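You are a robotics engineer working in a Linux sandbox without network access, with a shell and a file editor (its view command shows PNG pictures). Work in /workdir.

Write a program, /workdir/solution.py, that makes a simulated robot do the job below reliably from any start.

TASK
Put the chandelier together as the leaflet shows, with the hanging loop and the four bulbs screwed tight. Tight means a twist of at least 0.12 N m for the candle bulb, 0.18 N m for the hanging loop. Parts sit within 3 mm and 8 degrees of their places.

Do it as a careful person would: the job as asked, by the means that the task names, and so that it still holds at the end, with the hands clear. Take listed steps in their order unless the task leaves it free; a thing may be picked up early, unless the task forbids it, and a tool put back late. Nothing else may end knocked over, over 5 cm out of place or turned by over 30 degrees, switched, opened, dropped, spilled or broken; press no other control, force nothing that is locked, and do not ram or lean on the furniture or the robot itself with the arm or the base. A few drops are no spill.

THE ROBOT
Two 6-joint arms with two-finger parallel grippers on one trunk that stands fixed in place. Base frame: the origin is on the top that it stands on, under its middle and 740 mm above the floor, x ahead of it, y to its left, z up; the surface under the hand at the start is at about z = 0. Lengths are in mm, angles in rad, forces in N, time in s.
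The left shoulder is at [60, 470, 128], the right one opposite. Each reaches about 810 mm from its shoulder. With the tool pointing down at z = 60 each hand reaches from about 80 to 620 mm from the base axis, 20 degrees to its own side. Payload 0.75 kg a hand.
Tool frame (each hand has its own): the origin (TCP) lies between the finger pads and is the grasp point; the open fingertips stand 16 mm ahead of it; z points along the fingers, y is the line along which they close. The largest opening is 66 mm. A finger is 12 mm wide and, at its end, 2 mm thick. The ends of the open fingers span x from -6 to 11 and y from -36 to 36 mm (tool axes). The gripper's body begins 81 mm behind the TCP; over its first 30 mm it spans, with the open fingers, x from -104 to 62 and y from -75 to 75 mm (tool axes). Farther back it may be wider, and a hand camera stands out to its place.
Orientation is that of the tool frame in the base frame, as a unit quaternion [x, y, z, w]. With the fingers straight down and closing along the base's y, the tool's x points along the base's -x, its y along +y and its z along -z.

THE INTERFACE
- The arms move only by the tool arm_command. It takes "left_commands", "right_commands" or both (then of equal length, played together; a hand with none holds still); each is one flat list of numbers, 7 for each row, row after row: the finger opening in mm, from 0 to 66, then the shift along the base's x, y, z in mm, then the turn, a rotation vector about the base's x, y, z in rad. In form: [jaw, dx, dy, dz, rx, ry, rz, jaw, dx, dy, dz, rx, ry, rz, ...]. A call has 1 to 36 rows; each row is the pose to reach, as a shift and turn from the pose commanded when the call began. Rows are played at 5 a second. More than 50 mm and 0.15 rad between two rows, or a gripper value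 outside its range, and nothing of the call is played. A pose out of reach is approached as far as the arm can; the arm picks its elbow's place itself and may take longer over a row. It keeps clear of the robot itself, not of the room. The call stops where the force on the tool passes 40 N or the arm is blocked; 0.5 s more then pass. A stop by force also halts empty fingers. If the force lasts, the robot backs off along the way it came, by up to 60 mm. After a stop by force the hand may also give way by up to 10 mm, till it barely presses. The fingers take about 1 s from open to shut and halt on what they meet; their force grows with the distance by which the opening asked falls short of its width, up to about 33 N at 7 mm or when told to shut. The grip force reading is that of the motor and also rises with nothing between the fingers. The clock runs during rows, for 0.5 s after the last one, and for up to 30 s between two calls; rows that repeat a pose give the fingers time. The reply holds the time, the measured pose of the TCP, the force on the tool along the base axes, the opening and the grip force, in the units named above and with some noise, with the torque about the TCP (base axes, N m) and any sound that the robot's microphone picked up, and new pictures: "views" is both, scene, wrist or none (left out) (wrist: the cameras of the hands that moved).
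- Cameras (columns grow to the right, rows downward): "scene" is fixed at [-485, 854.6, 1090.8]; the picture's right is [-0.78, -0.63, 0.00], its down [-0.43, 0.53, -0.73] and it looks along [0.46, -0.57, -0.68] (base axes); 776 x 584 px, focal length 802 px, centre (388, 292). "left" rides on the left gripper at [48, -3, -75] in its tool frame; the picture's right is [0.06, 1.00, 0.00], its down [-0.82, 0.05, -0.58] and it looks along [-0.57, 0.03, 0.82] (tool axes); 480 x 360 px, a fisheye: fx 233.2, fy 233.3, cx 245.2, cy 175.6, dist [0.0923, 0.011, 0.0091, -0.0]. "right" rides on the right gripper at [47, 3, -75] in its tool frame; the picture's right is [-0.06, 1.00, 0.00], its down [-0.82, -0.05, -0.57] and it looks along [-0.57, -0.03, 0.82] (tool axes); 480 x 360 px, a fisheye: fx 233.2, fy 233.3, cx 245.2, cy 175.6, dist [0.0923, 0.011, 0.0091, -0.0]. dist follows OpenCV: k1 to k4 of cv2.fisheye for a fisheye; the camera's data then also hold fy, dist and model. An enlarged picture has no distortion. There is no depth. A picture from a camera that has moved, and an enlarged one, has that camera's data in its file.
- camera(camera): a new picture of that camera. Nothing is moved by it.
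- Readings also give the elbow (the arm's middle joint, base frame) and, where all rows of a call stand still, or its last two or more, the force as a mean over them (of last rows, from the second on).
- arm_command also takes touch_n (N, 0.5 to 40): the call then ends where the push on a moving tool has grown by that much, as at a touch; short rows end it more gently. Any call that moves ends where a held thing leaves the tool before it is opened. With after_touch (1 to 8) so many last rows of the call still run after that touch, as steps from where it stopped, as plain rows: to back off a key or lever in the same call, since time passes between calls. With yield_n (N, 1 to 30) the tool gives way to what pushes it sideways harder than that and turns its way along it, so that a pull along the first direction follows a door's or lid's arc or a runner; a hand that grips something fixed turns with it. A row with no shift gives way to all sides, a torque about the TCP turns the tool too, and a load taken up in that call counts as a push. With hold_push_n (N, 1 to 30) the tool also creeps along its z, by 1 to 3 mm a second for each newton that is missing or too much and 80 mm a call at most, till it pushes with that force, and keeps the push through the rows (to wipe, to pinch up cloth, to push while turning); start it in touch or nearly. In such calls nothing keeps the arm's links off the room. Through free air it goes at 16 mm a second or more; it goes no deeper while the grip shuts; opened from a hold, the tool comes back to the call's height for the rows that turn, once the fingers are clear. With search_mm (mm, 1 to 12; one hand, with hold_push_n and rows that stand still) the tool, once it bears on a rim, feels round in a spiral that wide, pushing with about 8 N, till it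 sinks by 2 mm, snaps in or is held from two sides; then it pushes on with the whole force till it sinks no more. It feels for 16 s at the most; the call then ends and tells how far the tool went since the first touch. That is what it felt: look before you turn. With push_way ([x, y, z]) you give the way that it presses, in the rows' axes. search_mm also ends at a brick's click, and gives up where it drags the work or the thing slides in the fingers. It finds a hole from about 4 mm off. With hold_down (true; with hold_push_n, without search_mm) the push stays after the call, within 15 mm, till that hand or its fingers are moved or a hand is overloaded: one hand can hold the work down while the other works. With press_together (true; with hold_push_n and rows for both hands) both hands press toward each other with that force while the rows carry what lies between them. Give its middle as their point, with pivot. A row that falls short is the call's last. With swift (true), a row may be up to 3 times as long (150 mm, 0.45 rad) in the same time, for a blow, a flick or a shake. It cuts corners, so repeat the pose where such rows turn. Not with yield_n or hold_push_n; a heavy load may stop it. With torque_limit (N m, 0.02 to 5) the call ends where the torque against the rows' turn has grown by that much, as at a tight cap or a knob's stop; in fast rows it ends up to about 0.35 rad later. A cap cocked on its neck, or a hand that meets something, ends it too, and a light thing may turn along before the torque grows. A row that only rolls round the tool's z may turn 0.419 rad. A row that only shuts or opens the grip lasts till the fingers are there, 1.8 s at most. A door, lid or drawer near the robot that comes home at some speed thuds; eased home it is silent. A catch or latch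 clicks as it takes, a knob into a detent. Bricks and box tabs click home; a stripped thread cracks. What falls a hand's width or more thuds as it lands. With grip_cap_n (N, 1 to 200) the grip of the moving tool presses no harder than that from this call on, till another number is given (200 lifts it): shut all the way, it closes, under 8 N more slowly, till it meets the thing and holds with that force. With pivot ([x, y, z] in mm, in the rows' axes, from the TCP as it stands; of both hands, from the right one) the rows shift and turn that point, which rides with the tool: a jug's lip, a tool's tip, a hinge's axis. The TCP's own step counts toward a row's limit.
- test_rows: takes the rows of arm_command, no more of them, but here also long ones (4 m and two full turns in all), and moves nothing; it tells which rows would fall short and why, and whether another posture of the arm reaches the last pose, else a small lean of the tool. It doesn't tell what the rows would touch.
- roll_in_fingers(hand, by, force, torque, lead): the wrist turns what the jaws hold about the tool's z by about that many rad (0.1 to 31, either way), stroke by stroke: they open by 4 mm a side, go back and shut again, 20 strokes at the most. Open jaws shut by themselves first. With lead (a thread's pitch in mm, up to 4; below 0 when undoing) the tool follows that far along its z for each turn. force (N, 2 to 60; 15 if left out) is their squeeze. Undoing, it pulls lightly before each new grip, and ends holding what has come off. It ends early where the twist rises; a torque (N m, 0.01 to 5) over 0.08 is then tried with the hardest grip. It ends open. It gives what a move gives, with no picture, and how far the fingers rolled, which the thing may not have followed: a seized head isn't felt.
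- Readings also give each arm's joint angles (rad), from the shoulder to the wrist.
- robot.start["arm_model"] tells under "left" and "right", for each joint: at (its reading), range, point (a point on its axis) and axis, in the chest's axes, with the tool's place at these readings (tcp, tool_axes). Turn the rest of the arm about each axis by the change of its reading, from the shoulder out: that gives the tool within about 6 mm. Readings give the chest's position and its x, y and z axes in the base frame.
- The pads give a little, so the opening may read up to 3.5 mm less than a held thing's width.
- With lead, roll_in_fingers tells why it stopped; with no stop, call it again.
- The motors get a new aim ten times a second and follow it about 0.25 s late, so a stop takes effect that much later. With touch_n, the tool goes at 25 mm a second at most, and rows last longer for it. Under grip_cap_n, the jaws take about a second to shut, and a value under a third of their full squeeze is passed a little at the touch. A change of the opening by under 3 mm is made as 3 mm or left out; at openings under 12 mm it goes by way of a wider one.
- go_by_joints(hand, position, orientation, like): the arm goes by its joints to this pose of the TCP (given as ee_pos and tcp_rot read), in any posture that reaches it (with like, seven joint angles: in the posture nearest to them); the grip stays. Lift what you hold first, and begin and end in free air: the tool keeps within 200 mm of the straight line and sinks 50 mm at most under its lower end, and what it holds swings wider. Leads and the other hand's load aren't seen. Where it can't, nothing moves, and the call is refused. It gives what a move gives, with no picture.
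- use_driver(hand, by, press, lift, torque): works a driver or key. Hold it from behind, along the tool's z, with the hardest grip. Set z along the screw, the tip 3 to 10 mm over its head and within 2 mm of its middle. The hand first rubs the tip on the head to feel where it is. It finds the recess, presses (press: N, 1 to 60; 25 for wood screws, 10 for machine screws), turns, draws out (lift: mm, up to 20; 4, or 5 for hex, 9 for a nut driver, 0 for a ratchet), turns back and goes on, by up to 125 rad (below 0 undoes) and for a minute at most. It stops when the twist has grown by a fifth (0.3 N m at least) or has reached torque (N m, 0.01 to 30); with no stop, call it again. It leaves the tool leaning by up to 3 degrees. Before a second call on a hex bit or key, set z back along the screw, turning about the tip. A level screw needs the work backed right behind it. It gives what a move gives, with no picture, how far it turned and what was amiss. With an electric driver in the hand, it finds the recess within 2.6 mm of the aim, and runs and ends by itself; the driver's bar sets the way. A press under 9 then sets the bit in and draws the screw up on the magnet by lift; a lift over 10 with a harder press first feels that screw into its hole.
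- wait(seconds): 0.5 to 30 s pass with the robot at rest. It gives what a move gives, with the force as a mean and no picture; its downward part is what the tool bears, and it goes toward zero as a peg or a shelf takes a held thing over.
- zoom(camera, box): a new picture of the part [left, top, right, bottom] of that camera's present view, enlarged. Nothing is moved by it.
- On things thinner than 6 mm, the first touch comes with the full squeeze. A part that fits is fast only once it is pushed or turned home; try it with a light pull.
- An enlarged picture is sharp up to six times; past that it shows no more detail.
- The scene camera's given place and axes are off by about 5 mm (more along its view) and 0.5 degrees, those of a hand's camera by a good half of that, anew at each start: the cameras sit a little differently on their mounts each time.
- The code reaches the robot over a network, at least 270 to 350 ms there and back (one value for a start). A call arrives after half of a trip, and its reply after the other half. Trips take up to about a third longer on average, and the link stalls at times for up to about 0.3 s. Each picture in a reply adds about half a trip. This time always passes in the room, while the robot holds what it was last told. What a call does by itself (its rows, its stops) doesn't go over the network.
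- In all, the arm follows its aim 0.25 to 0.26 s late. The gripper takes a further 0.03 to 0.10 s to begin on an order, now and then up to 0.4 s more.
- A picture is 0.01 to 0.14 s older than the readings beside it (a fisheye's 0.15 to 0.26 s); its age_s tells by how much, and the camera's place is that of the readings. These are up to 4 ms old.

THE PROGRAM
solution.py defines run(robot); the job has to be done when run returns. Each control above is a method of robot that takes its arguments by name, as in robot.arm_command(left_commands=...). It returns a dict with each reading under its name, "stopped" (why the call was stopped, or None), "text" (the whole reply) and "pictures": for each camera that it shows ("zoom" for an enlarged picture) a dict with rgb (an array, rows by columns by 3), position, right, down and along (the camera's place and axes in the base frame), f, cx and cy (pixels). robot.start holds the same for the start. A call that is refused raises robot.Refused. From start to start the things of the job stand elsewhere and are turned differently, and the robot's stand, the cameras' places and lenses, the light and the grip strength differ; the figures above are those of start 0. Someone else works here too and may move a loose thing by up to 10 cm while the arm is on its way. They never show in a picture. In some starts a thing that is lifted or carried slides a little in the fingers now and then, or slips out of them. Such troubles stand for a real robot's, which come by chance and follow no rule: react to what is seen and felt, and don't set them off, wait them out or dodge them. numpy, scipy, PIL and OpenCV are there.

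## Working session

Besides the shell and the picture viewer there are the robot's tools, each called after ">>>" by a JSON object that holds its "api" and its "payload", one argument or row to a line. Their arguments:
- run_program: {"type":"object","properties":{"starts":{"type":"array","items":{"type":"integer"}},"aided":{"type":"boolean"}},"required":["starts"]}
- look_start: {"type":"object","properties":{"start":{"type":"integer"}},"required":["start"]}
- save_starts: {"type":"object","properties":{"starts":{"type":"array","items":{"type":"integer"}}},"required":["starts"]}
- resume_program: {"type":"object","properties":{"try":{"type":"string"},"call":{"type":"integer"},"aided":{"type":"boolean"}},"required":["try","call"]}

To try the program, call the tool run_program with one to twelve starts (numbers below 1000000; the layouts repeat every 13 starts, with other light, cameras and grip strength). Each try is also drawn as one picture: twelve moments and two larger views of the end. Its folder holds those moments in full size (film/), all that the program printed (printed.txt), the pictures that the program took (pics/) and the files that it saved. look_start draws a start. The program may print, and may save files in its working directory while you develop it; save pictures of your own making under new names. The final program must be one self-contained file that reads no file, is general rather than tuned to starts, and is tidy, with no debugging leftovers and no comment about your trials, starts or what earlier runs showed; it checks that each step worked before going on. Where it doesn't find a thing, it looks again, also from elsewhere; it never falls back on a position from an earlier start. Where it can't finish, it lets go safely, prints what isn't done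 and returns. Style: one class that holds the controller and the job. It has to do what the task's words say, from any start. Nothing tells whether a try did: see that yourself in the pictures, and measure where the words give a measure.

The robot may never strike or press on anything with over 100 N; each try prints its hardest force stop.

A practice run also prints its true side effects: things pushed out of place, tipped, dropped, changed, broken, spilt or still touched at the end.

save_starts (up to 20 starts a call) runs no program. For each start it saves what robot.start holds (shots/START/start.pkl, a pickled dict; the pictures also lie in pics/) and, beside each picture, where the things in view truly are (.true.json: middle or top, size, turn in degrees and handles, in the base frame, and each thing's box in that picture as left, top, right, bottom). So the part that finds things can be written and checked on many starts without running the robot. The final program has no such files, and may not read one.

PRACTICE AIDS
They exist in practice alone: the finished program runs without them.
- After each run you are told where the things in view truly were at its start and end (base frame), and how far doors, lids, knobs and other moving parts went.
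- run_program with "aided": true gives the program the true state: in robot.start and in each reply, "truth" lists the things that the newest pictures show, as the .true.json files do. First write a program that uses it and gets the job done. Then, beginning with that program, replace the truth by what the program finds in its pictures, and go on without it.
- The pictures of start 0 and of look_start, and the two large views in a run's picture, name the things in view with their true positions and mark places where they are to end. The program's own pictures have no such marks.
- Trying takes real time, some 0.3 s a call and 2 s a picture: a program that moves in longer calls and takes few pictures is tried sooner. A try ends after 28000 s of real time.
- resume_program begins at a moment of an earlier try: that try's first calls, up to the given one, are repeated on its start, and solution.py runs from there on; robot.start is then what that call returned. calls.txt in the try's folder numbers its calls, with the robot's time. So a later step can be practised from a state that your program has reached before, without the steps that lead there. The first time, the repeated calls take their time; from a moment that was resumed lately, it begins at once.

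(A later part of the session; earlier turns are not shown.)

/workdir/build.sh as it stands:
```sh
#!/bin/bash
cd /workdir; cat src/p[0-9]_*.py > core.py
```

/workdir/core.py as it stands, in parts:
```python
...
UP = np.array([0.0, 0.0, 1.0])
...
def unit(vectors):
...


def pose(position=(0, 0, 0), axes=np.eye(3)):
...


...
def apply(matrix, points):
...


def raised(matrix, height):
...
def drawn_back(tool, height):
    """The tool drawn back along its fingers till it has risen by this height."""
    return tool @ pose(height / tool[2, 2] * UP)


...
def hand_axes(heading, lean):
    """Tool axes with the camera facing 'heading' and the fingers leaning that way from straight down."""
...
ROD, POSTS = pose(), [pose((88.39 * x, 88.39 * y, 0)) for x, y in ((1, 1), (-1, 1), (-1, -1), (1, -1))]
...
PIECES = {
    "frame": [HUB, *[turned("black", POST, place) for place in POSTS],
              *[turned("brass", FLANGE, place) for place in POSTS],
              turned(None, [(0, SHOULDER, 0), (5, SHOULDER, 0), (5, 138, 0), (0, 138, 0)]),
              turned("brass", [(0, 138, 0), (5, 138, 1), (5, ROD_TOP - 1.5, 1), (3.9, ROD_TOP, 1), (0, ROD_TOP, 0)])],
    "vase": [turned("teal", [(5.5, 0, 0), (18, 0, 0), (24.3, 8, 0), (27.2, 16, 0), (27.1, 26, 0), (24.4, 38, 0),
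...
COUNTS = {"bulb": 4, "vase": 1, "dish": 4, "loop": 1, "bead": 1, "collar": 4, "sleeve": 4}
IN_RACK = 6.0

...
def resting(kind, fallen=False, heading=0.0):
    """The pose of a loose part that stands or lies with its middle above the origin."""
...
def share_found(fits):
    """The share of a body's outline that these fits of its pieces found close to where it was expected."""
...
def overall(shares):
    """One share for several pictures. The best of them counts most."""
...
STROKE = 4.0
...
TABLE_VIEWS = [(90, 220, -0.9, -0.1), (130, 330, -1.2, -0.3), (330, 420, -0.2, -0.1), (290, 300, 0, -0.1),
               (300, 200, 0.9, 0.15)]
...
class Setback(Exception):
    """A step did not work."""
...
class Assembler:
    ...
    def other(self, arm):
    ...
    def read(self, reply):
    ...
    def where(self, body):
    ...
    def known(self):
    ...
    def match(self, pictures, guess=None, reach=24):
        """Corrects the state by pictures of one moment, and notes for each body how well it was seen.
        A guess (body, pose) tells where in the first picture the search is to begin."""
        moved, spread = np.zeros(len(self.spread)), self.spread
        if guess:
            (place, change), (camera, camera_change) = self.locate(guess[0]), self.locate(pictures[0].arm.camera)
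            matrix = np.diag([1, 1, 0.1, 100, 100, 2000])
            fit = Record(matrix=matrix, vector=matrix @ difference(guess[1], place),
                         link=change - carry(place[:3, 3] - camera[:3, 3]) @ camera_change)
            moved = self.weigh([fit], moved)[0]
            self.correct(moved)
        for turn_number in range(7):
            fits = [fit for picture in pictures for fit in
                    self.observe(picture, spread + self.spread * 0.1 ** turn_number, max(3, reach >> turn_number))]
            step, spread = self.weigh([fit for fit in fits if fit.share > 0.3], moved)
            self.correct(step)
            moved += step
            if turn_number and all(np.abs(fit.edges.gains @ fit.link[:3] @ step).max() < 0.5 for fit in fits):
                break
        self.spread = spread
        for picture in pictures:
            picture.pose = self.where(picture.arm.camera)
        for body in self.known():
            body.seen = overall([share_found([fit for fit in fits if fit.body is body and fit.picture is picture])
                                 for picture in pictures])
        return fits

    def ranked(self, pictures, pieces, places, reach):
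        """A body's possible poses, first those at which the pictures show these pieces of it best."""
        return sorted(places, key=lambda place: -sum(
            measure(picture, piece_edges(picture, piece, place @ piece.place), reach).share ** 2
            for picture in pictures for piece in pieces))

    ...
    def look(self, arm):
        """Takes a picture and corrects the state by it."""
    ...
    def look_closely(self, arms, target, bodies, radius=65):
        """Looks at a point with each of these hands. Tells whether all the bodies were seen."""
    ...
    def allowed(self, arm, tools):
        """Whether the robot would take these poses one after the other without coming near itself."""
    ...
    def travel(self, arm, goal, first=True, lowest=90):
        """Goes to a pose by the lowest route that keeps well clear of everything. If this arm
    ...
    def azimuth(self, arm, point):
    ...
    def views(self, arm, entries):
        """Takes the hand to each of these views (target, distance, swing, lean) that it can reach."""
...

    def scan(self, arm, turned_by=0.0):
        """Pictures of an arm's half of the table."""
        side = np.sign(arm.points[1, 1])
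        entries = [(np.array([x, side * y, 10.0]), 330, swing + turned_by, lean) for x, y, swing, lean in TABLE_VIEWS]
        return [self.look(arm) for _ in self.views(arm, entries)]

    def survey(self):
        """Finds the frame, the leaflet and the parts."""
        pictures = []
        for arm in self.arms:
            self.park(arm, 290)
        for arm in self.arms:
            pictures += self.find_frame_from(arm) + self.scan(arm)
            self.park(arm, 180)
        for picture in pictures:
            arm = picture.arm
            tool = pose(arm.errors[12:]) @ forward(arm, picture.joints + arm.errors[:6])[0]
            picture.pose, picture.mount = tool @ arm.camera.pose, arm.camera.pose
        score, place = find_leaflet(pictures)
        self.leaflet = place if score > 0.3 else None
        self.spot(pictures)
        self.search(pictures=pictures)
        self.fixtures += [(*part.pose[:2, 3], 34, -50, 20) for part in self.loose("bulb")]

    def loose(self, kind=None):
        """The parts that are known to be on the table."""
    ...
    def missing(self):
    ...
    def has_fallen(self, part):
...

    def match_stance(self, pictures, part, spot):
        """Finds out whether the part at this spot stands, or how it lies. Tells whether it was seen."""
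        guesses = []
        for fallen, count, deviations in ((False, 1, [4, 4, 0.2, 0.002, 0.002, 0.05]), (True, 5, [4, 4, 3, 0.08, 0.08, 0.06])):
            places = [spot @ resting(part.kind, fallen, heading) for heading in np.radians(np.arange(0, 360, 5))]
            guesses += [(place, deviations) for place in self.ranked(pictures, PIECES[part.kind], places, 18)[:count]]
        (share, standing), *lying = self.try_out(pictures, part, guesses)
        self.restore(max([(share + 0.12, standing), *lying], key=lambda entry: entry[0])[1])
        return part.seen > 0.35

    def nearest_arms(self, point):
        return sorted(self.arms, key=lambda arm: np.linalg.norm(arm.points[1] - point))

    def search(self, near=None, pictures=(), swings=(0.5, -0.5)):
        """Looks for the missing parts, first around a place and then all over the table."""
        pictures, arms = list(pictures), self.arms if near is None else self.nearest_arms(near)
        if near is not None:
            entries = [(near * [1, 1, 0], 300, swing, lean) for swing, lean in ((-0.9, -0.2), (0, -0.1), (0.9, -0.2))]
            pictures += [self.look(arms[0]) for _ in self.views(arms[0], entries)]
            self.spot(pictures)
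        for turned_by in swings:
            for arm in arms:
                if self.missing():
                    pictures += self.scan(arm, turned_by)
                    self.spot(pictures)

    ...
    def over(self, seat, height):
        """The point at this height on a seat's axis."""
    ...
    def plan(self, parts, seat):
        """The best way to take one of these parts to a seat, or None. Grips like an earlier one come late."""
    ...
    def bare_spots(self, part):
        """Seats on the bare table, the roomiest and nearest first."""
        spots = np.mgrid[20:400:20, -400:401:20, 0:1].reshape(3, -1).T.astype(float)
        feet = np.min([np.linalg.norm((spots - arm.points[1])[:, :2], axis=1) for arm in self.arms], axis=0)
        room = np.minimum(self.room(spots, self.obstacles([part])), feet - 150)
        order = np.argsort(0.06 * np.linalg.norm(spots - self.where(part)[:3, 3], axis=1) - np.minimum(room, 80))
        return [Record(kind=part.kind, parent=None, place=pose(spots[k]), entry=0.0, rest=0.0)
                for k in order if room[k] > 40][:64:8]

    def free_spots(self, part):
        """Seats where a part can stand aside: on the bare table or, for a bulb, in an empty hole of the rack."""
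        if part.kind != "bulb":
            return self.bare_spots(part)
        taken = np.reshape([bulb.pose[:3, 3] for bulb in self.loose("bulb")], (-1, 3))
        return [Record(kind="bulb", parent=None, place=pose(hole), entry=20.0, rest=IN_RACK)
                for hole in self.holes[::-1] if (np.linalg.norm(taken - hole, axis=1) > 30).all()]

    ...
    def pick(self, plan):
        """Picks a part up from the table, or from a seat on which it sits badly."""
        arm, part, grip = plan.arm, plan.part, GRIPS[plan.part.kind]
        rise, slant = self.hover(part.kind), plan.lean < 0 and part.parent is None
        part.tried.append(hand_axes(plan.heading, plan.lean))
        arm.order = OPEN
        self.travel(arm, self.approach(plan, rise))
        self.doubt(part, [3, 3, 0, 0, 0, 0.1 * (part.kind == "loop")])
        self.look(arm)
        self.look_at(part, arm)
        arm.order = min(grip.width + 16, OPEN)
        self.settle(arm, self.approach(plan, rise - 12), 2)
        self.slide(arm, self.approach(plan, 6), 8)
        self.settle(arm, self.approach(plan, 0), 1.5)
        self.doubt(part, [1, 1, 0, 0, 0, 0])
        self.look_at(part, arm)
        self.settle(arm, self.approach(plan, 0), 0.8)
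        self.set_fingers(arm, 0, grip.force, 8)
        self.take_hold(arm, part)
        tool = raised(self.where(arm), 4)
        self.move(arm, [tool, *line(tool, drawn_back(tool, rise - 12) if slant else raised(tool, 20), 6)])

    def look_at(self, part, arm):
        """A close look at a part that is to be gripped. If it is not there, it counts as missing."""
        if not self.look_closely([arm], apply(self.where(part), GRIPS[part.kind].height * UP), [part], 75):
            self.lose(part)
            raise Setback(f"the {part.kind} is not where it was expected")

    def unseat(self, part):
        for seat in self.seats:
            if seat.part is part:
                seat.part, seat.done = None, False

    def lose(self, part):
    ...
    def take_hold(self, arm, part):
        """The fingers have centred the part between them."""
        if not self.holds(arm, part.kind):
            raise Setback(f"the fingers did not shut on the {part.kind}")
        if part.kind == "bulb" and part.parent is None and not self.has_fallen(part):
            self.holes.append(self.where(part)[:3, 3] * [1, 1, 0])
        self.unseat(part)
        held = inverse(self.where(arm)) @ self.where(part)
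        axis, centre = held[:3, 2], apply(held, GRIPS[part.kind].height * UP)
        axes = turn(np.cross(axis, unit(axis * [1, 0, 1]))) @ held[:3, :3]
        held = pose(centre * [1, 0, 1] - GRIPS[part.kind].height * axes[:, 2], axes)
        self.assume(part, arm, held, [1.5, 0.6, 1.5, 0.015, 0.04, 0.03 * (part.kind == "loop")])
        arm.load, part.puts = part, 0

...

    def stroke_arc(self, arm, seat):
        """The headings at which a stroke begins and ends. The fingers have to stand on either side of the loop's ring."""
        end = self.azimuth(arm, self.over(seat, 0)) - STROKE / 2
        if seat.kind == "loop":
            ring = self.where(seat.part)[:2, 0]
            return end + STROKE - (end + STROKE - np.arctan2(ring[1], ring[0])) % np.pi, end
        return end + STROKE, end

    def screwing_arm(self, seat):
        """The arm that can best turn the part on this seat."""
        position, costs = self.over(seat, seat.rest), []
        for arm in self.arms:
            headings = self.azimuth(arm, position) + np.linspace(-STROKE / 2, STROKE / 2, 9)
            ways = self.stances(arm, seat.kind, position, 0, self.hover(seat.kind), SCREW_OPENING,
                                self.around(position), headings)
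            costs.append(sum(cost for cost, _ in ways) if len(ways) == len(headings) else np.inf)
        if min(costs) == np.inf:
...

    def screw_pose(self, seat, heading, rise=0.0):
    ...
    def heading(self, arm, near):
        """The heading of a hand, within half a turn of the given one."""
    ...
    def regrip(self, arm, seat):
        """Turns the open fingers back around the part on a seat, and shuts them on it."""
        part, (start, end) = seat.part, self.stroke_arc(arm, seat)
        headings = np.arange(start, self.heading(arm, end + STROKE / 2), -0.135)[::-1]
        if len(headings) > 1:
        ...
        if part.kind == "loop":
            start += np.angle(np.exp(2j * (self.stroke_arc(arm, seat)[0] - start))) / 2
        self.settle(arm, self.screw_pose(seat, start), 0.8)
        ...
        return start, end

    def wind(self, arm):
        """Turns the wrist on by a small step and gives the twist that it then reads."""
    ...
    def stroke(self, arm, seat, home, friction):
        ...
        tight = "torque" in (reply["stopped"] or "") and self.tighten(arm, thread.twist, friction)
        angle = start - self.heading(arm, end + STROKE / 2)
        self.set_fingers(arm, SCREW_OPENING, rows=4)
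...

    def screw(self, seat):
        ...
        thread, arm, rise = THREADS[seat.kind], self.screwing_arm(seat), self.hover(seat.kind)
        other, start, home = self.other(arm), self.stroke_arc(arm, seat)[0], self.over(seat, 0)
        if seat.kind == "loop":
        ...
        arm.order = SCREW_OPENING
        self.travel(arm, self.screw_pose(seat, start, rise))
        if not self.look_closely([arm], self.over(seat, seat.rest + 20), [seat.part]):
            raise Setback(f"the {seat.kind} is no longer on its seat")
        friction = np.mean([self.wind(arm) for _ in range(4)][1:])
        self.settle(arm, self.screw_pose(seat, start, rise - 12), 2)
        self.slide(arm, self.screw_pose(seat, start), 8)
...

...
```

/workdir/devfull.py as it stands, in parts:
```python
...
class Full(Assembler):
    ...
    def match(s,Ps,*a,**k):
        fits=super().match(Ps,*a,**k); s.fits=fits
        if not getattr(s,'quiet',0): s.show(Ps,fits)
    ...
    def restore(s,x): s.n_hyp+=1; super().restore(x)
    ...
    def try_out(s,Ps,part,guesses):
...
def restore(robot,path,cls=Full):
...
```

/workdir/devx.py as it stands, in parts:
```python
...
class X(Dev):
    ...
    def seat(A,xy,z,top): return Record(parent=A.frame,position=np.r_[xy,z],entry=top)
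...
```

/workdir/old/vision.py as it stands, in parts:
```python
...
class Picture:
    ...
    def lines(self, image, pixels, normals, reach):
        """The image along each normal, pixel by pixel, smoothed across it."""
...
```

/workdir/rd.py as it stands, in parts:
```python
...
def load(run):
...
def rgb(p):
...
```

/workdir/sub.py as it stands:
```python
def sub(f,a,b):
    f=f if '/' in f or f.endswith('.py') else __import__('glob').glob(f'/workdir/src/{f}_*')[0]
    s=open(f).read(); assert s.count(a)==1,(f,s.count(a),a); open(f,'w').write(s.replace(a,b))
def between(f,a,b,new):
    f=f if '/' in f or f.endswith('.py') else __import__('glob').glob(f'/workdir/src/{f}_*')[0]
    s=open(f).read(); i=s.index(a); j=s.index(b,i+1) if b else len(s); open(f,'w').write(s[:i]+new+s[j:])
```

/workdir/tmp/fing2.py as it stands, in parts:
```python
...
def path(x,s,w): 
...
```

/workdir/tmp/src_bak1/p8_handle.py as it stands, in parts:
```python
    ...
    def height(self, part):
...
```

```bash
cd /workdir && n=$(grep -n "TOPPLE bulb" runs/037_start163/dev.txt | cut -d: -f1); sed -n "$n,\$p" runs/037_start163/dev.txt | grep -v "park\|places\|wind\|stroke" | awk '/pic /{last=$0; next} {if($0~/look|examined/) print substr(last,1,110); print}' | cut -c1-190 | sed -n 1,200p | grep -A7 "pick bulb" | tail -42; echo; n=$(grep -n "FAULT drop" runs/037_start164/dev.txt | tail -1 | cut -d: -f1); sed -n "$n,\$p" runs/037_start164/dev.txt | grep "pick\|examined\|look False\|no plan\|let go\|lay down" | cut -c1-170 | head -30
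```

```text
[1249]    look True bulb at [  66.8 -109.2   23.9] tilt [ 40.9 -39.5]  frame [183.7  28.8] -5.6 F [2.3, -0.3, 0.5]
[1250]    settle 2 n 1 err [-0.1 -0.9 -1. ] 0.007
[1252]    settle 1.5 n 1 err [ 0.4  0.7 -0.1] 0.002
[1253]     pic 379 r frame:0.28 bulb:0.00 bulb:0.33 bulb:0.23 bulb:0.33 vase:0.82 dish:0.82 dish:0.76 loop:0.8
[1253]    look False bulb at [  66.7 -109.    23.9] tilt [ 40.9 -39.5]  frame [183.7  28.8] -5.6 F [-2.5, 0.0, 0.6]
[1253]   lose bulb [ 318.9 -182.7   23.2] tilt 1.70
--
[1281]  pick bulb right [ 318.7 -182.2] lean 0.95 hd 130 cost 25.21
[1285]     pic 392 r frame:0.41 bulb:0.68 bulb:0.08 bulb:0.65 bulb:0.74 vase:1.00 dish:0.65 dish:0.00 dish:0.5
[1285]    look True bulb at [  66.5 -108.5   23.6] tilt [ 40.7 -39.7]  frame [183.8  28.8] -5.6 F [0.3, 1.1, 0.3]
[1286]    settle 2 n 1 err [-0.4  0.3  0. ] 0.003
[1288]    settle 1.5 n 1 err [-0.2 -0.5 -0.4] 0.005
[1289]     pic 393 r frame:0.43 bulb:0.78 bulb:0.36 bulb:0.21 bulb:0.28 vase:0.82 dish:0.72 dish:0.87 loop:0.8
[1289]    look False bulb at [  66.3 -108.3   23.5] tilt [ 40.7 -39.7]  frame [183.8  28.8] -5.6 F [-1.0, 0.2, 0.1]
[1289]   lose bulb [ 318.8 -182.    22.8] tilt 1.69
--
[1317]  pick bulb right [ 318.8 -182.1] lean 0.95 hd 130 cost 25.18
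[1321]     pic 406 r frame:0.37 bulb:0.75 bulb:0.12 bulb:0.64 bulb:0.76 vase:1.00 dish:0.66 dish:0.00 dish:0.5
[1321]    look True bulb at [  66.4 -108.5   23.4] tilt [ 40.6 -39.8]  frame [183.8  28.9] -5.5 F [-3.0, -0.1, 0.2]
[1322]    settle 2 n 1 err [ 0.5  0.3 -1. ] 0.002
[1324]    settle 1.5 n 1 err [-0.4  0.  -0.2] 0.005
[1325]     pic 407 r frame:0.43 bulb:0.18 bulb:0.36 bulb:0.28 bulb:0.22 vase:0.82 dish:0.72 dish:0.87 loop:0.8
[1325]    look False bulb at [  66.4 -108.3   23.3] tilt [ 40.6 -39.8]  frame [183.8  28.8] -5.5 F [1.1, 0.4, -0.1]
[1325]   lose bulb [ 319.  -181.9   22.6] tilt 1.69
--
[1353]  pick bulb right [ 318.8 -182.6] lean 0.95 hd 131 cost 25.25
[1357]     pic 420 r frame:0.45 bulb:0.67 bulb:0.12 bulb:0.74 bulb:0.76 vase:0.96 dish:0.68 dish:0.00 dish:0.5
[1357]    look True bulb at [  66.6 -108.7   23.8] tilt [ 40.8 -39.5]  frame [183.8  28.8] -5.5 F [-1.7, -0.4, 0.4]
[1358]    settle 2 n 1 err [ 1.  -0.4 -1.2] 0.006
[1360]    settle 1.5 n 1 err [ 0.2 -0.1  1.2] 0.003
[1361]     pic 421 r frame:0.44 bulb:0.78 bulb:0.36 bulb:0.19 bulb:0.30 vase:0.82 dish:0.73 dish:0.81 loop:0.8
[1361]    look False bulb at [  66.4 -108.4   23.8] tilt [ 40.8 -39.5]  frame [183.9  28.7] -5.5 F [-2.6, -0.7, 1.1]
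[1361]   lose bulb [ 319.  -182.2   23. ] tilt 1.70
--
[1389]  pick bulb right [ 318.6 -182.8] lean 0.95 hd 131 cost 25.29
[1393]     pic 434 r frame:0.44 bulb:0.77 bulb:0.09 bulb:0.74 bulb:0.76 vase:1.00 dish:0.72 dish:0.00 dish:0.5
[1393]    look True bulb at [  66.7 -108.8   23.9] tilt [ 40.8 -39.5]  frame [183.8  28.7] -5.5 F [-2.2, -0.5, 0.4]
[1394]    settle 2 n 1 err [ 1.6 -0.3 -1.1] 0.004
[1396]    settle 1.5 n 1 err [-0.  -0.   0.9] 0.005
[1397]     pic 435 r frame:0.43 bulb:0.82 bulb:0.36 bulb:0.18 bulb:0.30 vase:0.82 dish:0.71 dish:0.83 loop:0.7
[1397]    look False bulb at [  66.5 -108.5   23.8] tilt [ 40.8 -39.5]  frame [183.8  28.7] -5.5 F [-3.3, -0.7, 1.7]
[1397]   lose bulb [ 319.  -182.3   23.1] tilt 1.70

[1066]   examined (array([ 344. , -228.4,   16.7]), 'tilt 1.77 hd -9') up 0.00 lying 36 90 34 84 61
[1067]  pick bulb right [ 275.3 -163.9] lean 0.0 hd 110 cost 0.4
[1076]  picked held [1.5 0.  4.7] lean 0.01 w 33.0 f 19.8
[1091]   let go at [-0.6 -0.4  0.4] 
[1134]  pick bulb right [ 295.  -220.6] lean 0.65 hd 171 cost 27.83
[1144]  picked held [-0.2  0.   3.7] lean -1.12 w 32.8 f 19.1
[1144]  lay down bulb held -1.12
[1162]   examined (array([  79.8, -180.2,   17.4]), 'tilt 1.68 hd -161') up 0.00 lying 90 91 91 91 91
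[1163]  pick bulb right [ 127.4 -163.7] lean 0.95 hd 19 cost 24.65
[1170]    look False bulb at [  36.6 -110.6   22.9] tilt [-52.9 -21.2]  frame [188.6  31.9] -2.9 F [0.7, -0.4, -0.4]
[1197]   examined (array([  79.4, -179.5,   16.9]), 'tilt 1.68 hd -161') up 0.00 lying 90 90 91 51 90
[1198]  pick bulb right [ 127.1 -163. ] lean 0.95 hd 19 cost 24.65
[1205]    look False bulb at [  36.9 -110.8   22.7] tilt [-52.9 -21.2]  frame [188.5  33.2] -2.9 F [-1.4, 0.7, -0.2]
[1232]   examined (array([  79.3, -179.4,   16.8]), 'tilt 1.68 hd -161') up 0.00 lying 92 92 92 92 54
[1233]  pick bulb right [ 127. -163.] lean 0.95 hd 19 cost 24.64
[1240]    look False bulb at [  37.1 -110.8   22.6] tilt [-52.9 -21.2]  frame [188.4  33.2] -2.9 F [0.5, 0.5, -1.6]
[1267]   examined (array([  80.1, -179.7,   16.8]), 'tilt 1.67 hd -161') up 0.00 lying 91 91 91 90 92
[1268]  pick bulb right [ 127.7 -163. ] lean 0.95 hd 19 cost 24.62
[1275]    look False bulb at [  36.9 -110.6   22.4] tilt [-52.8 -21.3]  frame [188.7  33. ] -2.9 F [2.0, -4.9, 1.1]
[1302]   examined (array([  79.5, -179.7,   16.9]), 'tilt 1.68 hd -161') up 0.00 lying 91 91 91 91 91
[1303]  pick bulb right [ 127.2 -163.2] lean 0.95 hd 19 cost 24.64
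[1310]    look False bulb at [  36.7 -110.8   22.7] tilt [-52.8 -21.2]  frame [188.6  33. ] -2.9 F [-0.8, -0.6, 1.2]
[1337]   examined (array([  79.5, -179.9,   16.9]), 'tilt 1.68 hd -161') up 0.00 lying 92 92 91 91 92
[1338]  pick bulb right [ 127.2 -163.4] lean 0.95 hd 19 cost 24.65
[1348]  picked held [1.3 0.  3.8] lean -0.71 w 32.8 f 19.6
[1368]   let go at [ 0.8 -0.6 -0.1] 
```

```bash
cd /workdir && python3 - <<'EOF'
import cv2,numpy as np,re
a=[cv2.imread(f'runs/037_start163/ov/{n:03d}.jpg') for n in (392,393)]
L=open('runs/037_start164/dev.txt').read().split('\n')
ns=[int(re.search(r'pic (\d+)',l).group(1)) for l in L if l.startswith('[1170]') and 'pic' in l]
a+= [cv2.imread(f'runs/037_start164/ov/{n:03d}.jpg') for n in (ns[0]-1,ns[0])]
cv2.imwrite('tmp/a.png',np.hstack([cv2.resize(x,(420,420)) for x in a]))
EOF
```

```text
(no output)
```

View /workdir/tmp/a.png

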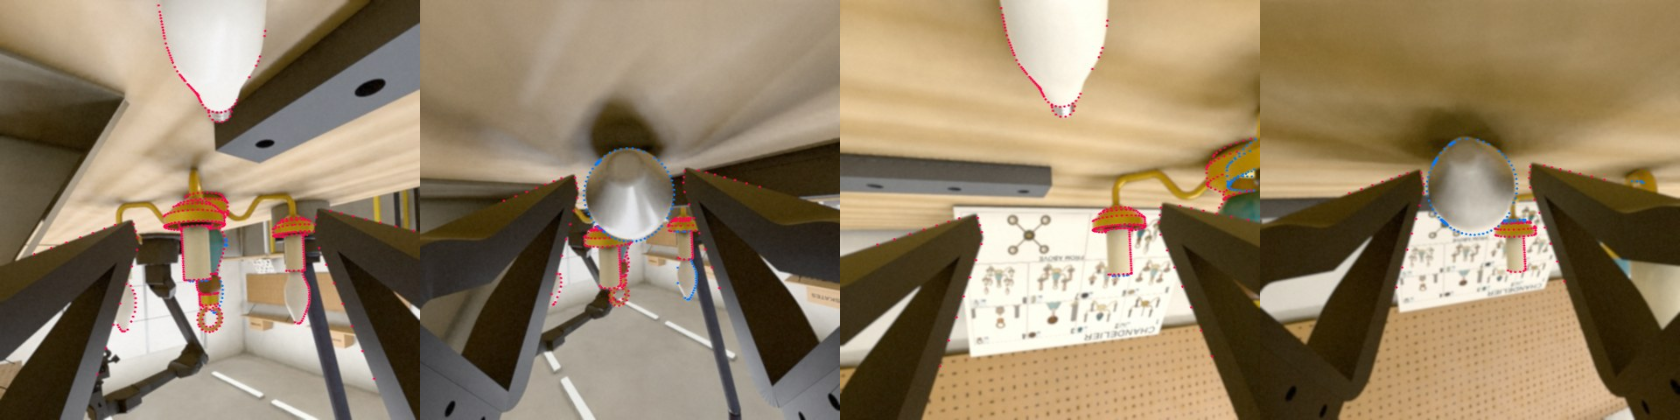

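```bash
cd /workdir && grep "  pic " runs/037_start162/dev.txt | awk -F'[][]' '$2>=40 && $2<=100' | cut -c1-150 | sed -E 's/ (frame|bulb|dish|collar):[0-9.]+//g'; grep -v "  pic \|settle\|wind\|stroke" runs/037_start162/dev.txt | cut -c1-200 | sed -n '76,92p'
```

```text
[40]     pic 18 r vase:0.48
[44]     pic 19 r vase:0.69
[52]     pic 20 l loop:0.73 bead:0.68 sleeve:0.81 sleev
[54]     pic 21 l sleeve:0.88
[56]     pic 22 l loop:0.73 bead:0.70 sleeve:0.89 sleeve:0.90 sleev
[59]     pic 23 r sleeve:0.87
[61]     pic 24 r sleeve:0.91
[63]     pic 25 r sleeve:0.87
[65]     pic 26 r bead:0.86 sleeve:0.92 sleeve:0.00 sleeve:0.84
[67]     pic 27 r bead:0.79 colla
[69]     pic 28 r loop:0.68 bead:0.83 sleeve:0.72 sleeve:0.84 sleeve:0.00 sleeve:0.76
[74]     pic 29 r vase:0.76 bead:0.70 sleeve:0.00 sleeve:0.70
[74]     pic 30 r vase:0.89 loop:0.98 bead:0.74 sleeve:0.67 sleeve:0.00 sleeve:0.86
[78]     pic 31 r vase:0.78 sleeve:0.00
[79]     pic 32 r vase:0.80 sleeve:0.00
[83]     pic 33 r vase:0.67 bead:0.63 sleeve:0.00
[92]     pic 34 r loop:0.88 bead:0.68 sle
[94]     pic 35 r sleeve:0.73
[96]     pic 36 r
[100]     pic 37 r vase:0.74
[100]     pic 38 r vase:0.96
[180] STEP 2 loop t 516.9 cpu 67
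[182]   no plan [('loop', [128.0, -353.0], False)] seat
[185]   no plan [('loop', [128.0, -353.0], False)] table
[188]   no plan [('loop', [128.0, -353.0], False)] table
[191]   no plan [('loop', [128.0, -353.0], False)] table
[194]   no plan [('loop', [128.0, -353.0], False)] table
[197]   no plan [('loop', [128.0, -353.0], False)] table
[200]   no plan [('loop', [128.0, -353.0], False)] table
[203]   no plan [('loop', [128.0, -353.0], False)] table
[206]   no plan [('loop', [128.0, -353.0], False)] table
[226]  pick sleeve right [  92. -332.] lean -0.5 hd 130 cost 2.06
[230]    look True sleeve at [  -2.6 -273.4    0.4] tilt [-0.1  0.1]  frame [186.7  28.9] -0.6 F [-2.1, 1.4, -1.9]
[234]    look True sleeve at [  -2.3 -273.4    0.4] tilt [-0.1  0.1]  frame [186.7  28.9] -0.6 F [-1.0, -3.7, -2.0]
[236]  picked held [1.9 0.  3.9] lean -0.50 w 25.1 f 16.3
Traceback (most recent call last):
  File "/workdir/devfull.py", line 110, in go
    try: A.assemble()
```

```bash
cd /workdir && for s in 158 161; do n=$(grep -n "FAULT drop" runs/037_start$s/dev.txt | tail -1 | cut -d: -f1); sed -n "$n,\$p" runs/037_start$s/dev.txt | grep "pick\|examine\|look False\|no plan\|let go\|lay down\|search\|lose" | cut -c1-170 | head -22; done; cat tmp/exam_cases.py
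```

```text
[1084]   lose bulb [ 259.7 -218.3   47.4] tilt 0.01
[1100]  search ['bulb']
[1106]   examine bulb [ 262. -214.    6.] axis [ 0.  0. 10.]
[1111]   examined (array([ 258.4, -209.8,   56.8]), 'tilt 0.00 hd 15') up 0.40 lying 0 0 1 6 0
[1111]  searched, missing []
[1112]  pick bulb right [ 258.3 -209.8] lean 0.15 hd 80 cost 0.52
[1120]    look False bulb at [ -15.1 -152.4    6.5] tilt [0.  0.1]  frame [181.8  29.3] 1.9 F [-0.8, -0.6, 0.0]
[1120]   lose bulb [ 263.2 -208.9    6. ] tilt 0.00
[1136]  search ['bulb']
[1142]   examine bulb [ 260. -214.    6.] axis [ 0.  0. 10.]
[1147]   examined None up 0.33 lying 0 0 0 1 6
[1157]   examine bulb [ 264. -214.    6.] axis [ 0.  0. 10.]
[1163]   examined None up 0.33 lying 0 0 0 0 0
[1173]   examine bulb [ 264. -214.    6.] axis [ 0.  0. 10.]
[1179]   examined None up 0.30 lying 0 0 0 7 1
[1190]   examine bulb [ 264. -214.    6.] axis [ 0.  0. 10.]
[1195]   examined None up 0.28 lying 0 0 0 0 1
[1206]   examine bulb [ 264. -214.    6.] axis [ 0.  0. 10.]
[1212]   examined None up 0.33 lying 0 0 0 0 0
[1212]  searched, missing ['bulb']
[1213]  pick bulb right [ 267.  -166.6] lean 0.0 hd 50 cost 0.37
[1223]  picked held [1.2 0.  4.1] lean 0.00 w 32.6 f 19.8
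[1059]   lose bulb [ 272.6 -218.2   47.9] tilt 0.01
[1075]  search ['bulb']
[1081]   examine bulb [ 274. -216.    6.] axis [ 0.  0. 10.]
[1086]   examined None up 0.32 lying 8 0 0 0 9
[1096]   examine bulb [ 276. -216.    6.] axis [ 0.  0. 10.]
[1102]   examined None up 0.29 lying 9 10 0 0 0
[1112]   examine bulb [ 276. -216.    6.] axis [ 0.  0. 10.]
[1118]   examined None up 0.29 lying 9 8 0 0 0
[1129]   examine bulb [ 276. -214.    6.] axis [ 0.  0. 10.]
[1134]   examined None up 0.28 lying 9 0 0 0 11
[1145]   examine bulb [ 276. -214.    6.] axis [ 0.  0. 10.]
[1151]   examined None up 0.27 lying 9 9 0 0 0
[1151]  searched, missing ['bulb']
[1152]  pick bulb right [ 267.9 -165.4] lean 0.0 hd 50 cost 0.38
[1162]  picked held [0.9 0.  3.2] lean -0.00 w 32.6 f 22.1
[1175]   let go at [-1.4  1.6 -0.4] 
[1223]  search ['bulb']
[1244]   examine bulb [ 280. -216.    6.] axis [ 0.  0. 10.]
[1249]   examined None up 0.27 lying 0 1 0 0 0
[1259]   examine bulb [ 280. -216.    6.] axis [ 0.  0. 10.]
[1265]   examined None up 0.29 lying 0 1 0 10 8
[1275]   examine bulb [ 274. -216.    6.] axis [ 0.  0. 10.]
"""collects examine cases (state, two zoom replies, middle) from topple runs"""
import sys,pickle,os,re,glob; sys.path.insert(0,'/workdir')
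from devfull import *
import rd
cases=[]
for d in sorted(sum([glob.glob(f'/workdir/runs/{a}*') for a in sys.argv[2:]],[])):
    L=rd.load(d); lines=open(d+'/dev.txt').read().split('\n'); case=None; seen=set(); tip=0
    for i,l in enumerate(lines):
        m=re.match(r'\[(\d+)\] CASE (\d+) (\w+)',l)
        if m: case,ck=int(m[2]),m[3]
        m=re.match(r'\[(\d+)\]   examine (\w+) \[(.*?)\] axis \[(.*?)\]',l)
        if m and m[2]==ck and os.path.exists(f'{d}/st/down{case}.pkl'):
            n=int(m[1]); kind=m[2]; mid=np.array(m[3].split(),float)+np.array(m[4].split(),float)/10*PIECES[kind][0].middle[2]
            key=(case,tuple((mid[:2]/25).round()))
            if key in seen: continue
            seen.add(key); e=next(x for x in lines[i:] if 'examined' in x); n2=int(re.match(r'\[(\d+)\]',e)[1])
            Z=[(kw['camera'],r) for k,name,kw,r in L if name=='zoom' and n<k<=n2]
            for c,r in Z: rd.rgb(r['pictures']['zoom'])
            cases.append(dict(name=f'{d[-3:]}/{n}',state=f'{d}/st/down{case}.pkl',kind=kind,mid=mid,Z=Z))
pickle.dump(cases,open(sys.argv[1],'wb')); print(len(cases))
```

```bash
cd /workdir && cat > tmp/ed10.py <<'EOF'
import sys; sys.path.insert(0,'/workdir')
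from sub import *
# table spots are seats like the others
sub('p8','Record(kind=part.kind, parent=None, place=pose(spots[k]), entry=0.0, rest=0.0)','Record(kind=part.kind, parent=None, place=pose(spots[k]), entry=0.0, rest=0.0, part=None)')
sub('p8','Record(kind="bulb", parent=None, place=pose(hole), entry=20.0, rest=IN_RACK)','Record(kind="bulb", parent=None, place=pose(hole), entry=RACK_TOP, rest=IN_RACK, part=None)')
sub('p2','IN_RACK = 6.0','IN_RACK, RACK_TOP = 6.0, 20.0')
sub('p7','34, -50, 20) for part','34, -50, RACK_TOP) for part')
sub('p1','''    """The tool drawn back along its fingers till it has risen by this height."""
    return tool @ pose(height / tool[2, 2] * UP)''','''    """The tool drawn back along its fingers till it has risen by this height, or less if it lies nearly level."""
    return tool @ pose(height / min(tool[2, 2], -0.45) * UP)''')
between('p7','    def match_stance(','    def nearest_arms(','''    def match_stance(self, pictures, part, spot):
        """Finds out whether the part at this spot stands, or how it lies. Tells whether it was seen.
        A bulb may stand in its rack, on it or beside it."""
        guesses, rise = [], 5 * (part.kind == "bulb")
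        for fallen, count, deviations in ((False, 1, [4, 4, 0.2 + 2 * rise, 0.002, 0.002, 0.05]),
                                          (True, 5, [4, 4, 3, 0.08, 0.08, 0.06])):
            places = [spot @ resting(part.kind, fallen, heading) for heading in np.radians(np.arange(0, 360, 5))]
            guesses += [(raised(place, rise * (not fallen)), deviations)
                        for place in self.ranked(pictures, PIECES[part.kind], places, 18)[:count]]
        (share, standing), *lying = self.try_out(pictures, part, guesses)
        self.restore(max([(share + 0.12, standing), *lying], key=lambda entry: entry[0])[1])
        return part.seen > 0.35

''')
EOF
python3 tmp/ed10.py && ./build.sh && cat > tmp/exam_cases2.py <<'EOF'
"""collects examine cases (state, two zoom replies, middle) from whole runs"""
import sys,pickle,os,re,glob; sys.path.insert(0,'/workdir')
from devfull import *
import rd
cases=[]
for d in sorted(sum([glob.glob(f'/workdir/runs/{a}*') for a in sys.argv[3:]],[])):
    L=rd.load(d); lines=open(d+'/dev.txt').read().split('\n'); seen={}
    sb=sorted(int(f[7:-4]) for f in os.listdir(d+'/st') if f.startswith('setback'))
    for i,l in enumerate(lines):
        m=re.match(r'\[(\d+)\]   examine (\w+) \[(.*?)\] axis \[(.*?)\]',l)
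        if m and m[2] in sys.argv[2].split(','):
            n=int(m[1]); kind=m[2]; mid=np.array(m[3].split(),float)+np.array(m[4].split(),float)/10*PIECES[kind][0].middle[2]
            key=(kind,tuple((mid[:2]/25).round())); seen[key]=seen.get(key,0)+1
            if seen[key]>2: continue
            e=next(x for x in lines[i:] if 'examined' in x); n2=int(re.match(r'\[(\d+)\]',e)[1])
            Z=[(kw['camera'],r) for k,name,kw,r in L if name=='zoom' and n<k<=n2]
            for c,r in Z: rd.rgb(r['pictures']['zoom'])
            cases.append(dict(name=f'{d[-3:]}/{n}',state=f'{d}/st/setback{max(x for x in sb if x<=n)}.pkl',kind=kind,mid=mid,Z=Z))
pickle.dump(cases,open(sys.argv[1],'wb')); print(len(cases))
EOF
python3 tmp/exam_cases2.py tmp/exam037.pkl bulb 037_start158 037_start161 && python3 tmp/exam_test.py tmp/exam037.pkl tmp/a.png | cut -c1-150
```

```text
6
158/1106 bulb True 3s tilt 0.00 mid [ 259.8 -216.5   70.8] off [-2.2 -2.5] 0.93 0.00 0.03 0.00 0.01 0.00
158/1142 bulb True 3s tilt 0.00 mid [ 259.9 -216.8   70.5] off [-0.1 -2.8] 0.92 0.00 0.00 0.00 0.00 0.00
158/1157 bulb True 4s tilt 0.00 mid [ 260.  -216.7   70.5] off [-4.  -2.7] 0.92 0.00 0.00 0.00 0.00 0.04
158/1173 bulb True 4s tilt 0.00 mid [ 260.  -216.7   70.6] off [-4.  -2.7] 0.93 0.00 0.02 0.08 0.00 0.02
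161/1081 bulb True 4s tilt 0.00 mid [ 271.8 -218.1   70.4] off [-2.2 -2.1] 0.88 0.08 0.00 0.00 0.00 0.00
161/1096 bulb True 4s tilt 0.00 mid [ 271.7 -218.1   70.6] off [-4.3 -2.1] 0.91 0.09 0.00 0.00 0.00 0.10
```

```bash
cd /workdir && for s in 159 165 168 169; do echo "== $s"; awk '/STEP (2|3|7|11|15|16|17|18) /{k=$3" "$4; want=1} want&&/frame \[/{match($0,/frame \[[^]]*\] -?[0-9.]+/); printf "%s: %s | ", k, substr($0,RSTART+6,RLENGTH-6); want=0} /frame \[/{match($0,/frame \[[^]]*\] -?[0-9.]+/); l=substr($0,RSTART+6,RLENGTH-6)} END{print "end", l}' runs/037_start$s/dev.txt; done; grep -n "SCREW" -A70 runs/037_start168/dev.txt | grep -v "  pic\|settle" | sed -n '/STEP 17/,$p' | head -0;  n=$(grep -n "STEP 16" runs/037_start168/dev.txt | cut -d: -f1); sed -n "$n,\$p" runs/037_start168/dev.txt | grep -v "  pic\|settle\|load seen" | sed -n '/SCREW/,/STEP 17/p' | head -32 | cut -c1-170
```

```text
== 159
2 loop: [190.5  28.2] -0.1 | 3 dish: [190.6  27.3] -0.1 | 7 collar: [191.1  29.1] 0.6 | 11 sleeve: [190.2  27.9] -0.1 | 15 bulb: [190.5  28.1] -0.3 | 16 bulb: [190.   29.7] 0.1 | 17 bulb: [189.5  30.4] -0.4 | 18 bulb: [191.3  27.9] -4.1 | end [191.6  28.7] -4.1
== 165
2 loop: [189.1  29.2] 0.4 | 2 loop: [189.1  29.1] 0.1 | 3 dish: [188.4  29. ] 0.1 | 7 collar: [188.7  29.1] 0.5 | 11 sleeve: [188.8  28.8] 0.2 | 15 bulb: [188.1  29.1] -0.5 | 16 bulb: [188.1  29.8] -1.7 | 17 bulb: [186.   29.3] -2.3 | 18 bulb: [187.   29.6] -5.0 | end [187.7  28.7] -5.2
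== 168
2 loop: [186.   31.6] -0.0 | 3 dish: [185.8  31.5] 0.7 | 7 collar: [185.6  32. ] 2.1 | 11 sleeve: [181.6  30.7] 3.5 | 15 bulb: [181.7  31. ] -0.2 | 16 bulb: [181.9  31.3] 0.5 | 17 bulb: [178.5  29.1] -1.3 | 18 bulb: [181.8  28.2] -5.8 | end [182.1  29. ] -4.4
== 169
2 loop: [179.1  30.8] -0.4 | 2 loop: [178.8  30.9] -0.4 | 2 loop: [178.8  30.8] -0.4 | 3 dish: [179.4  30.4] -0.1 | 7 collar: [178.5  31.3] -0.4 | 11 sleeve: [178.   30.7] 0.3 | 15 bulb: [178.4  30.9] -1.3 | 16 bulb: [177.5  31.8] -2.4 | 17 bulb: [177.2  34.3] -4.6 | 17 bulb: [176.4  32.3] -4.2 | 17 bulb: [176.   31.2] -6.0 | 17 bulb: [175.9  31.1] -6.2 | 17 bulb: [175.8  31.1] -6.5 | 17 bulb: [175.6  30.4] -6.0 | 18 bulb: [174.8  30.9] -6.2 | end [176.3  30.8] -7.0
[765]  SCREW
[765]   park right
[768]    look True bulb at [  0.1   0.3 107. ] tilt [0.  0.1]  frame [182.2  29.9] -1.2 F [-0.6, -2.6, 0.9]
[769]    wind 0.06
[770]    wind 0.1
[771]    wind 0.08
[772]    wind 0.07
[775]    look True bulb at [  0.1   0.3 106.9] tilt [0.  0.1]  frame [182.2  30.1] -1.3 F [0.2, -2.5, -0.2]
[778]   stroke left q6 -2.04 M [-0.3, 0.17, 0.05] F [-0.4, -2.2, -0.1] w 33.0
[781]    look True bulb at [  0.1   0.3 105.2] tilt [-0.1  0. ]  frame [181.8  30.1] -0.4 F [0.1, 6.1, -2.1]
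[785]   stroke left q6 -2.04 M [0.3, 0.0, 0.0] F [-0.2, -1.4, 4.7] w 33.0
[788]    look True bulb at [ -0.    0.3 103.7] tilt [-0.1 -0. ]  frame [181.9  29.9] -1.1 F [-0.7, 2.2, -2.1]
[791]   stroke left q6 -2.04 M [-0.02, -0.04, 0.1] F [-0.3, 3.5, 0.3] w 32.4
[794]    look True bulb at [ -0.1   0.3 102.2] tilt [-0.  -0.1]  frame [181.2  30. ] -2.4 F [-0.2, 4.9, -2.0]
[798]   stroke left q6 -2.05 M [-0.23, 0.12, 0.05] F [-1.3, -0.1, -0.4] w 32.4
[801]    look True bulb at [ -0.1   0.3 100.2] tilt [0.1 0.1]  frame [181.1  30.1] -0.4 F [-0.5, -0.6, -1.1]
[805]   STOPPED stopped in row 25 (left hand): the torque grew by the amount asked; the commanded pose is now the measured one
[805]   stroke left q6 -0.93 M [0.12, 0.13, -0.28] F [1.3, 0.3, -0.2] w 32.4
[806]    wind 0.26
[807]    wind 0.59
[810] STEP 17 bulb t 2029.1 cpu 130
[843]  SCREW
[846]    look True bulb at [ -0.   -0.8 106.7] tilt [-0.1  0. ]  frame [181.   29.9] -3.3 F [-0.7, 1.7, -0.9]
[847]    wind 0.09
[848]    wind 0.12
[849]    wind 0.14
[850]    wind 0.11
[853]    look True bulb at [ -0.   -0.9 106.7] tilt [-0.2  0.2]  frame [180.9  29.8] -3.3 F [-0.4, 3.2, 1.6]
[857]   stroke right q6 2.03 M [-0.12, 0.21, -0.01] F [-0.4, 5.5, 2.6] w 32.4
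[860]    look True bulb at [  0.   -0.9 105.3] tilt [-0.4  0.7]  frame [180.3  30.5] -4.8 F [0.4, 2.6, -0.1]
[866]   stroke right q6 2.03 M [-0.12, 0.02, 0.07] F [0.8, 4.0, 0.2] w 33.0
[869]    look True bulb at [  0.   -1.  103.7] tilt [-0.   0.8]  frame [180.3  30.3] -4.5 F [-0.4, 4.2, -0.5]
```

```bash
cd /workdir && cat > tmp/ed11.py <<'EOF'
import sys; sys.path.insert(0,'/workdir')
from sub import *
# bulb holes
sub('p8','''        if part.kind == "bulb" and part.parent is None and not self.has_fallen(part):
''','''        if part.kind == "bulb" and abs(self.where(part)[2, 3] - IN_RACK) < 3:
''')
# only the first look decides
between('p8','        self.look(arm)\n        self.look_at(part, arm)','        arm.order = min(grip.width + 16','''        self.look(arm)
        if not self.look_closely([arm], middle, [part], 75):
            self.lose(part)
            raise Setback(f"the {part.kind} is not where it was expected")
''')
sub('p8','''        self.look_at(part, arm)
''','''        self.look_closely([arm], middle, [part], 75)
''')
sub('p8','''        part.tried.append(hand_axes(plan.heading, plan.lean))
''','''        middle = apply(self.where(part), grip.height * UP)
        part.tried.append(hand_axes(plan.heading, plan.lean))
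''')
between('p8','    def look_at(self','    def unseat(','')
# fits stay with their picture
between('p5','''        for picture in pictures:
            picture.pose = self.where(picture.arm.camera)''','    def ranked(','''        for picture in pictures:
            picture.pose = self.where(picture.arm.camera)
            picture.fits = [fit for fit in fits if fit.picture is picture]
        for body in self.known():
            body.seen = overall([share_found([fit for fit in picture.fits if fit.body is body]) for picture in pictures])

''')
sub('devfull.py',"fits=super().match(Ps,*a,**k); s.fits=fits","super().match(Ps,*a,**k); fits=s.fits=[f for P in Ps for f in P.fits]")
between('p7','    def scan(self','    def survey(','''    def sweep(self, arm, entries):
        """Pictures from these views. A loose part that they should show, but do not, counts as missing."""
        pictures = [self.look(arm) for _ in self.views(arm, entries)]
        for part in self.loose():
            shares = [share_found([fit]) for picture in pictures for fit in picture.fits if fit.body is part]
            if len(shares) > 1 and max(shares) < 0.15:
                self.lose(part)
        return pictures

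    def scan(self, arm, turned_by=0.0):
        """Pictures of an arm's half of the table."""
        side = np.sign(arm.points[1, 1])
        return self.sweep(arm, [(np.array([x, side * y, 10.0]), 330, swing + turned_by, lean)
                                for x, y, swing, lean in TABLE_VIEWS])

''')
sub('p7','pictures += [self.look(arms[0]) for _ in self.views(arms[0], entries)]','pictures += self.sweep(arms[0], entries)')
# the arc of a stroke
between('p8','    def stroke_arc(','    def screwing_arm(','''    def swing(self, arm, seat, way):
        """The furthest heading to which the hand can turn this way above a seat. The robot does not
        let it pass close to its mast, which only the posts stand near."""
        middle, inward = self.azimuth(arm, self.over(seat, 0)), pose(-5 * unit(self.over(seat, 0) * [1, 1, 0]))
        for end in middle + way * np.linspace(STROKE / 2, 0.4, 5):
            tools = [inward @ self.screw_pose(seat, heading) for heading in np.linspace(middle, end, 16)]
            if seat.place is ROD or self.allowed(arm, tools):
                break
        return end

    def stroke_arc(self, seat):
        """The headings at which a stroke begins and ends. The fingers have to stand on either side of the loop's ring."""
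        (start, end), ring = seat.arc, self.where(seat.part)[:2, 0]
        return start - (start - np.arctan2(ring[1], ring[0])) % np.pi * (seat.kind == "loop"), end

''')
sub('p8','part, (start, end) = seat.part, self.stroke_arc(arm, seat)','part, (start, end) = seat.part, self.stroke_arc(seat)')
sub('p8','np.arange(start, self.heading(arm, end + STROKE / 2), -0.135)','np.arange(start, self.heading(arm, np.mean(seat.arc)), -0.135)')
sub('p8','(self.stroke_arc(arm, seat)[0] - start)','(self.stroke_arc(seat)[0] - start)')
sub('p8','angle = start - self.heading(arm, end + STROKE / 2)','angle = start - self.heading(arm, np.mean(seat.arc))')
sub('p8','other, start, home = self.other(arm), self.stroke_arc(arm, seat)[0], self.over(seat, 0)','other, home = self.other(arm), self.over(seat, 0)')
sub('p8','self.travel(arm, self.screw_pose(seat, start, rise))','self.travel(arm, self.screw_pose(seat, self.azimuth(arm, home), rise))')
sub('p8','''        friction = np.mean([self.wind(arm) for _ in range(4)][1:])
''','''        seat.arc = self.swing(arm, seat, 1), self.swing(arm, seat, -1)
        friction, start = np.mean([self.wind(arm) for _ in range(4)][1:]), self.stroke_arc(seat)[0]
''')
EOF
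python3 tmp/ed11.py && ./build.sh && python3 -c "import core" && python3 -m pyflakes core.py 2>/dev/null; sed -n '/    def pick(self/,/    def unseat/p' core.py; grep -n "= self.match(\|return self.match" core.py
```

```text
    def pick(self, plan):
        """Picks a part up from the table, or from a seat on which it sits badly."""
        arm, part, grip = plan.arm, plan.part, GRIPS[plan.part.kind]
        rise, slant = self.hover(part.kind), plan.lean < 0 and part.parent is None
        middle = apply(self.where(part), grip.height * UP)
        part.tried.append(hand_axes(plan.heading, plan.lean))
        arm.order = OPEN
        self.travel(arm, self.approach(plan, rise))
        self.doubt(part, [3, 3, 0, 0, 0, 0.1 * (part.kind == "loop")])
        self.look(arm)
        if not self.look_closely([arm], middle, [part], 75):
            self.lose(part)
            raise Setback(f"the {part.kind} is not where it was expected")
        arm.order = min(grip.width + 16, OPEN)
        self.settle(arm, self.approach(plan, rise - 12), 2)
        self.slide(arm, self.approach(plan, 6), 8)
        self.settle(arm, self.approach(plan, 0), 1.5)
        self.doubt(part, [1, 1, 0, 0, 0, 0])
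        self.look_closely([arm], middle, [part], 75)
        self.settle(arm, self.approach(plan, 0), 0.8)
        self.set_fingers(arm, 0, grip.force, 8)
        self.take_hold(arm, part)
        tool = raised(self.where(arm), 4)
        self.move(arm, [tool, *line(tool, drawn_back(tool, rise - 12) if slant else raised(tool, 20), 6)])

    def unseat(self, part):
```

```bash
cd /workdir && awk 'length>120{print FILENAME":"FNR": "$0}' src/*.py | sed 's#src/##; s#_[a-z]*.py##'
```

```text
p2:15:     return Record(material=material, place=place, rims=np.array(rims), corners=corners, sharp=sharp, sides=sides, normals=normals,
p2:96:                               (17.5, 43.4, 0), (16.3, 59.4, 0), (10.8, 73.4, 0), (4.6, 86.3, 0), (2.5, 88, 0), (0, 88, 0)]),
p2:122:          + [(kind, post, POST_TOP, rest) for kind, rest in (("dish", 42.3), ("collar", 45), ("sleeve", 61), ("bulb", 106.3))
p3:260:         return cv2.filter2D(white, -1, kernel / (kernel > 0).sum(), borderType=cv2.BORDER_CONSTANT) * (TABLE[..., 0] > 200)
p4:29: MAST = [(0, 0, 47, -50, 60), (-8, 0, 40, 60, 140), (-35, 0, 28, 140, 230), (-65, 0, 28, 230, 330), (-95, 0, 28, 330, 430)]
p5:42:                      home=pose(model["tcp"] + chest, Rotation.from_matrix(np.transpose(model["tool_axes"])).as_matrix()),
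p5:222:             body.seen = overall([share_found([fit for fit in picture.fits if fit.body is body]) for picture in pictures])
p5:232:         return self.ranked(pictures, PIECES["loop"][1:], [place @ pose(axes=turn(angle * UP)) for angle in angles], 4)[0]
p5:235:         return self.spread.copy(), [arm.errors.copy() for arm in self.arms], [(body.pose, body.seen) for body in self.bodies]
p6:127:             way, tilt = apply(goal, self.tip(arm)) - apply(tool, self.tip(arm)), np.linalg.norm(difference(goal, tool)[3:])
p6:131:             self.move(arm, self.fine_line(arm, way) if np.linalg.norm(way) < 4 and tilt < 0.025 else line(tool, goal, 12))
p7:67:         return [part for part in self.parts if part.pose is not None and part.parent is None and kind in (None, part.kind)]
p7:92:             _, place = max((self.sighting(pictures, part.kind, *stance) for stance in stances), key=lambda entry: entry[0])
p8:86:                     for plan in [plan for part in parts if not self.has_fallen(part) for plan in self.grips(arm, part, lean)]:
p8:292:                     balls = apply(inverse(self.frame.pose) @ self.grip_pose("post", foot, heading, lean), HAND_BALLS[:, :3])
p8:329:         """The headings at which a stroke begins and ends. The fingers have to stand on either side of the loop's ring."""
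p9:66:             covered = any(upper.part is not None and upper.place is seat.place and upper.rest > seat.rest for upper in seats)
```

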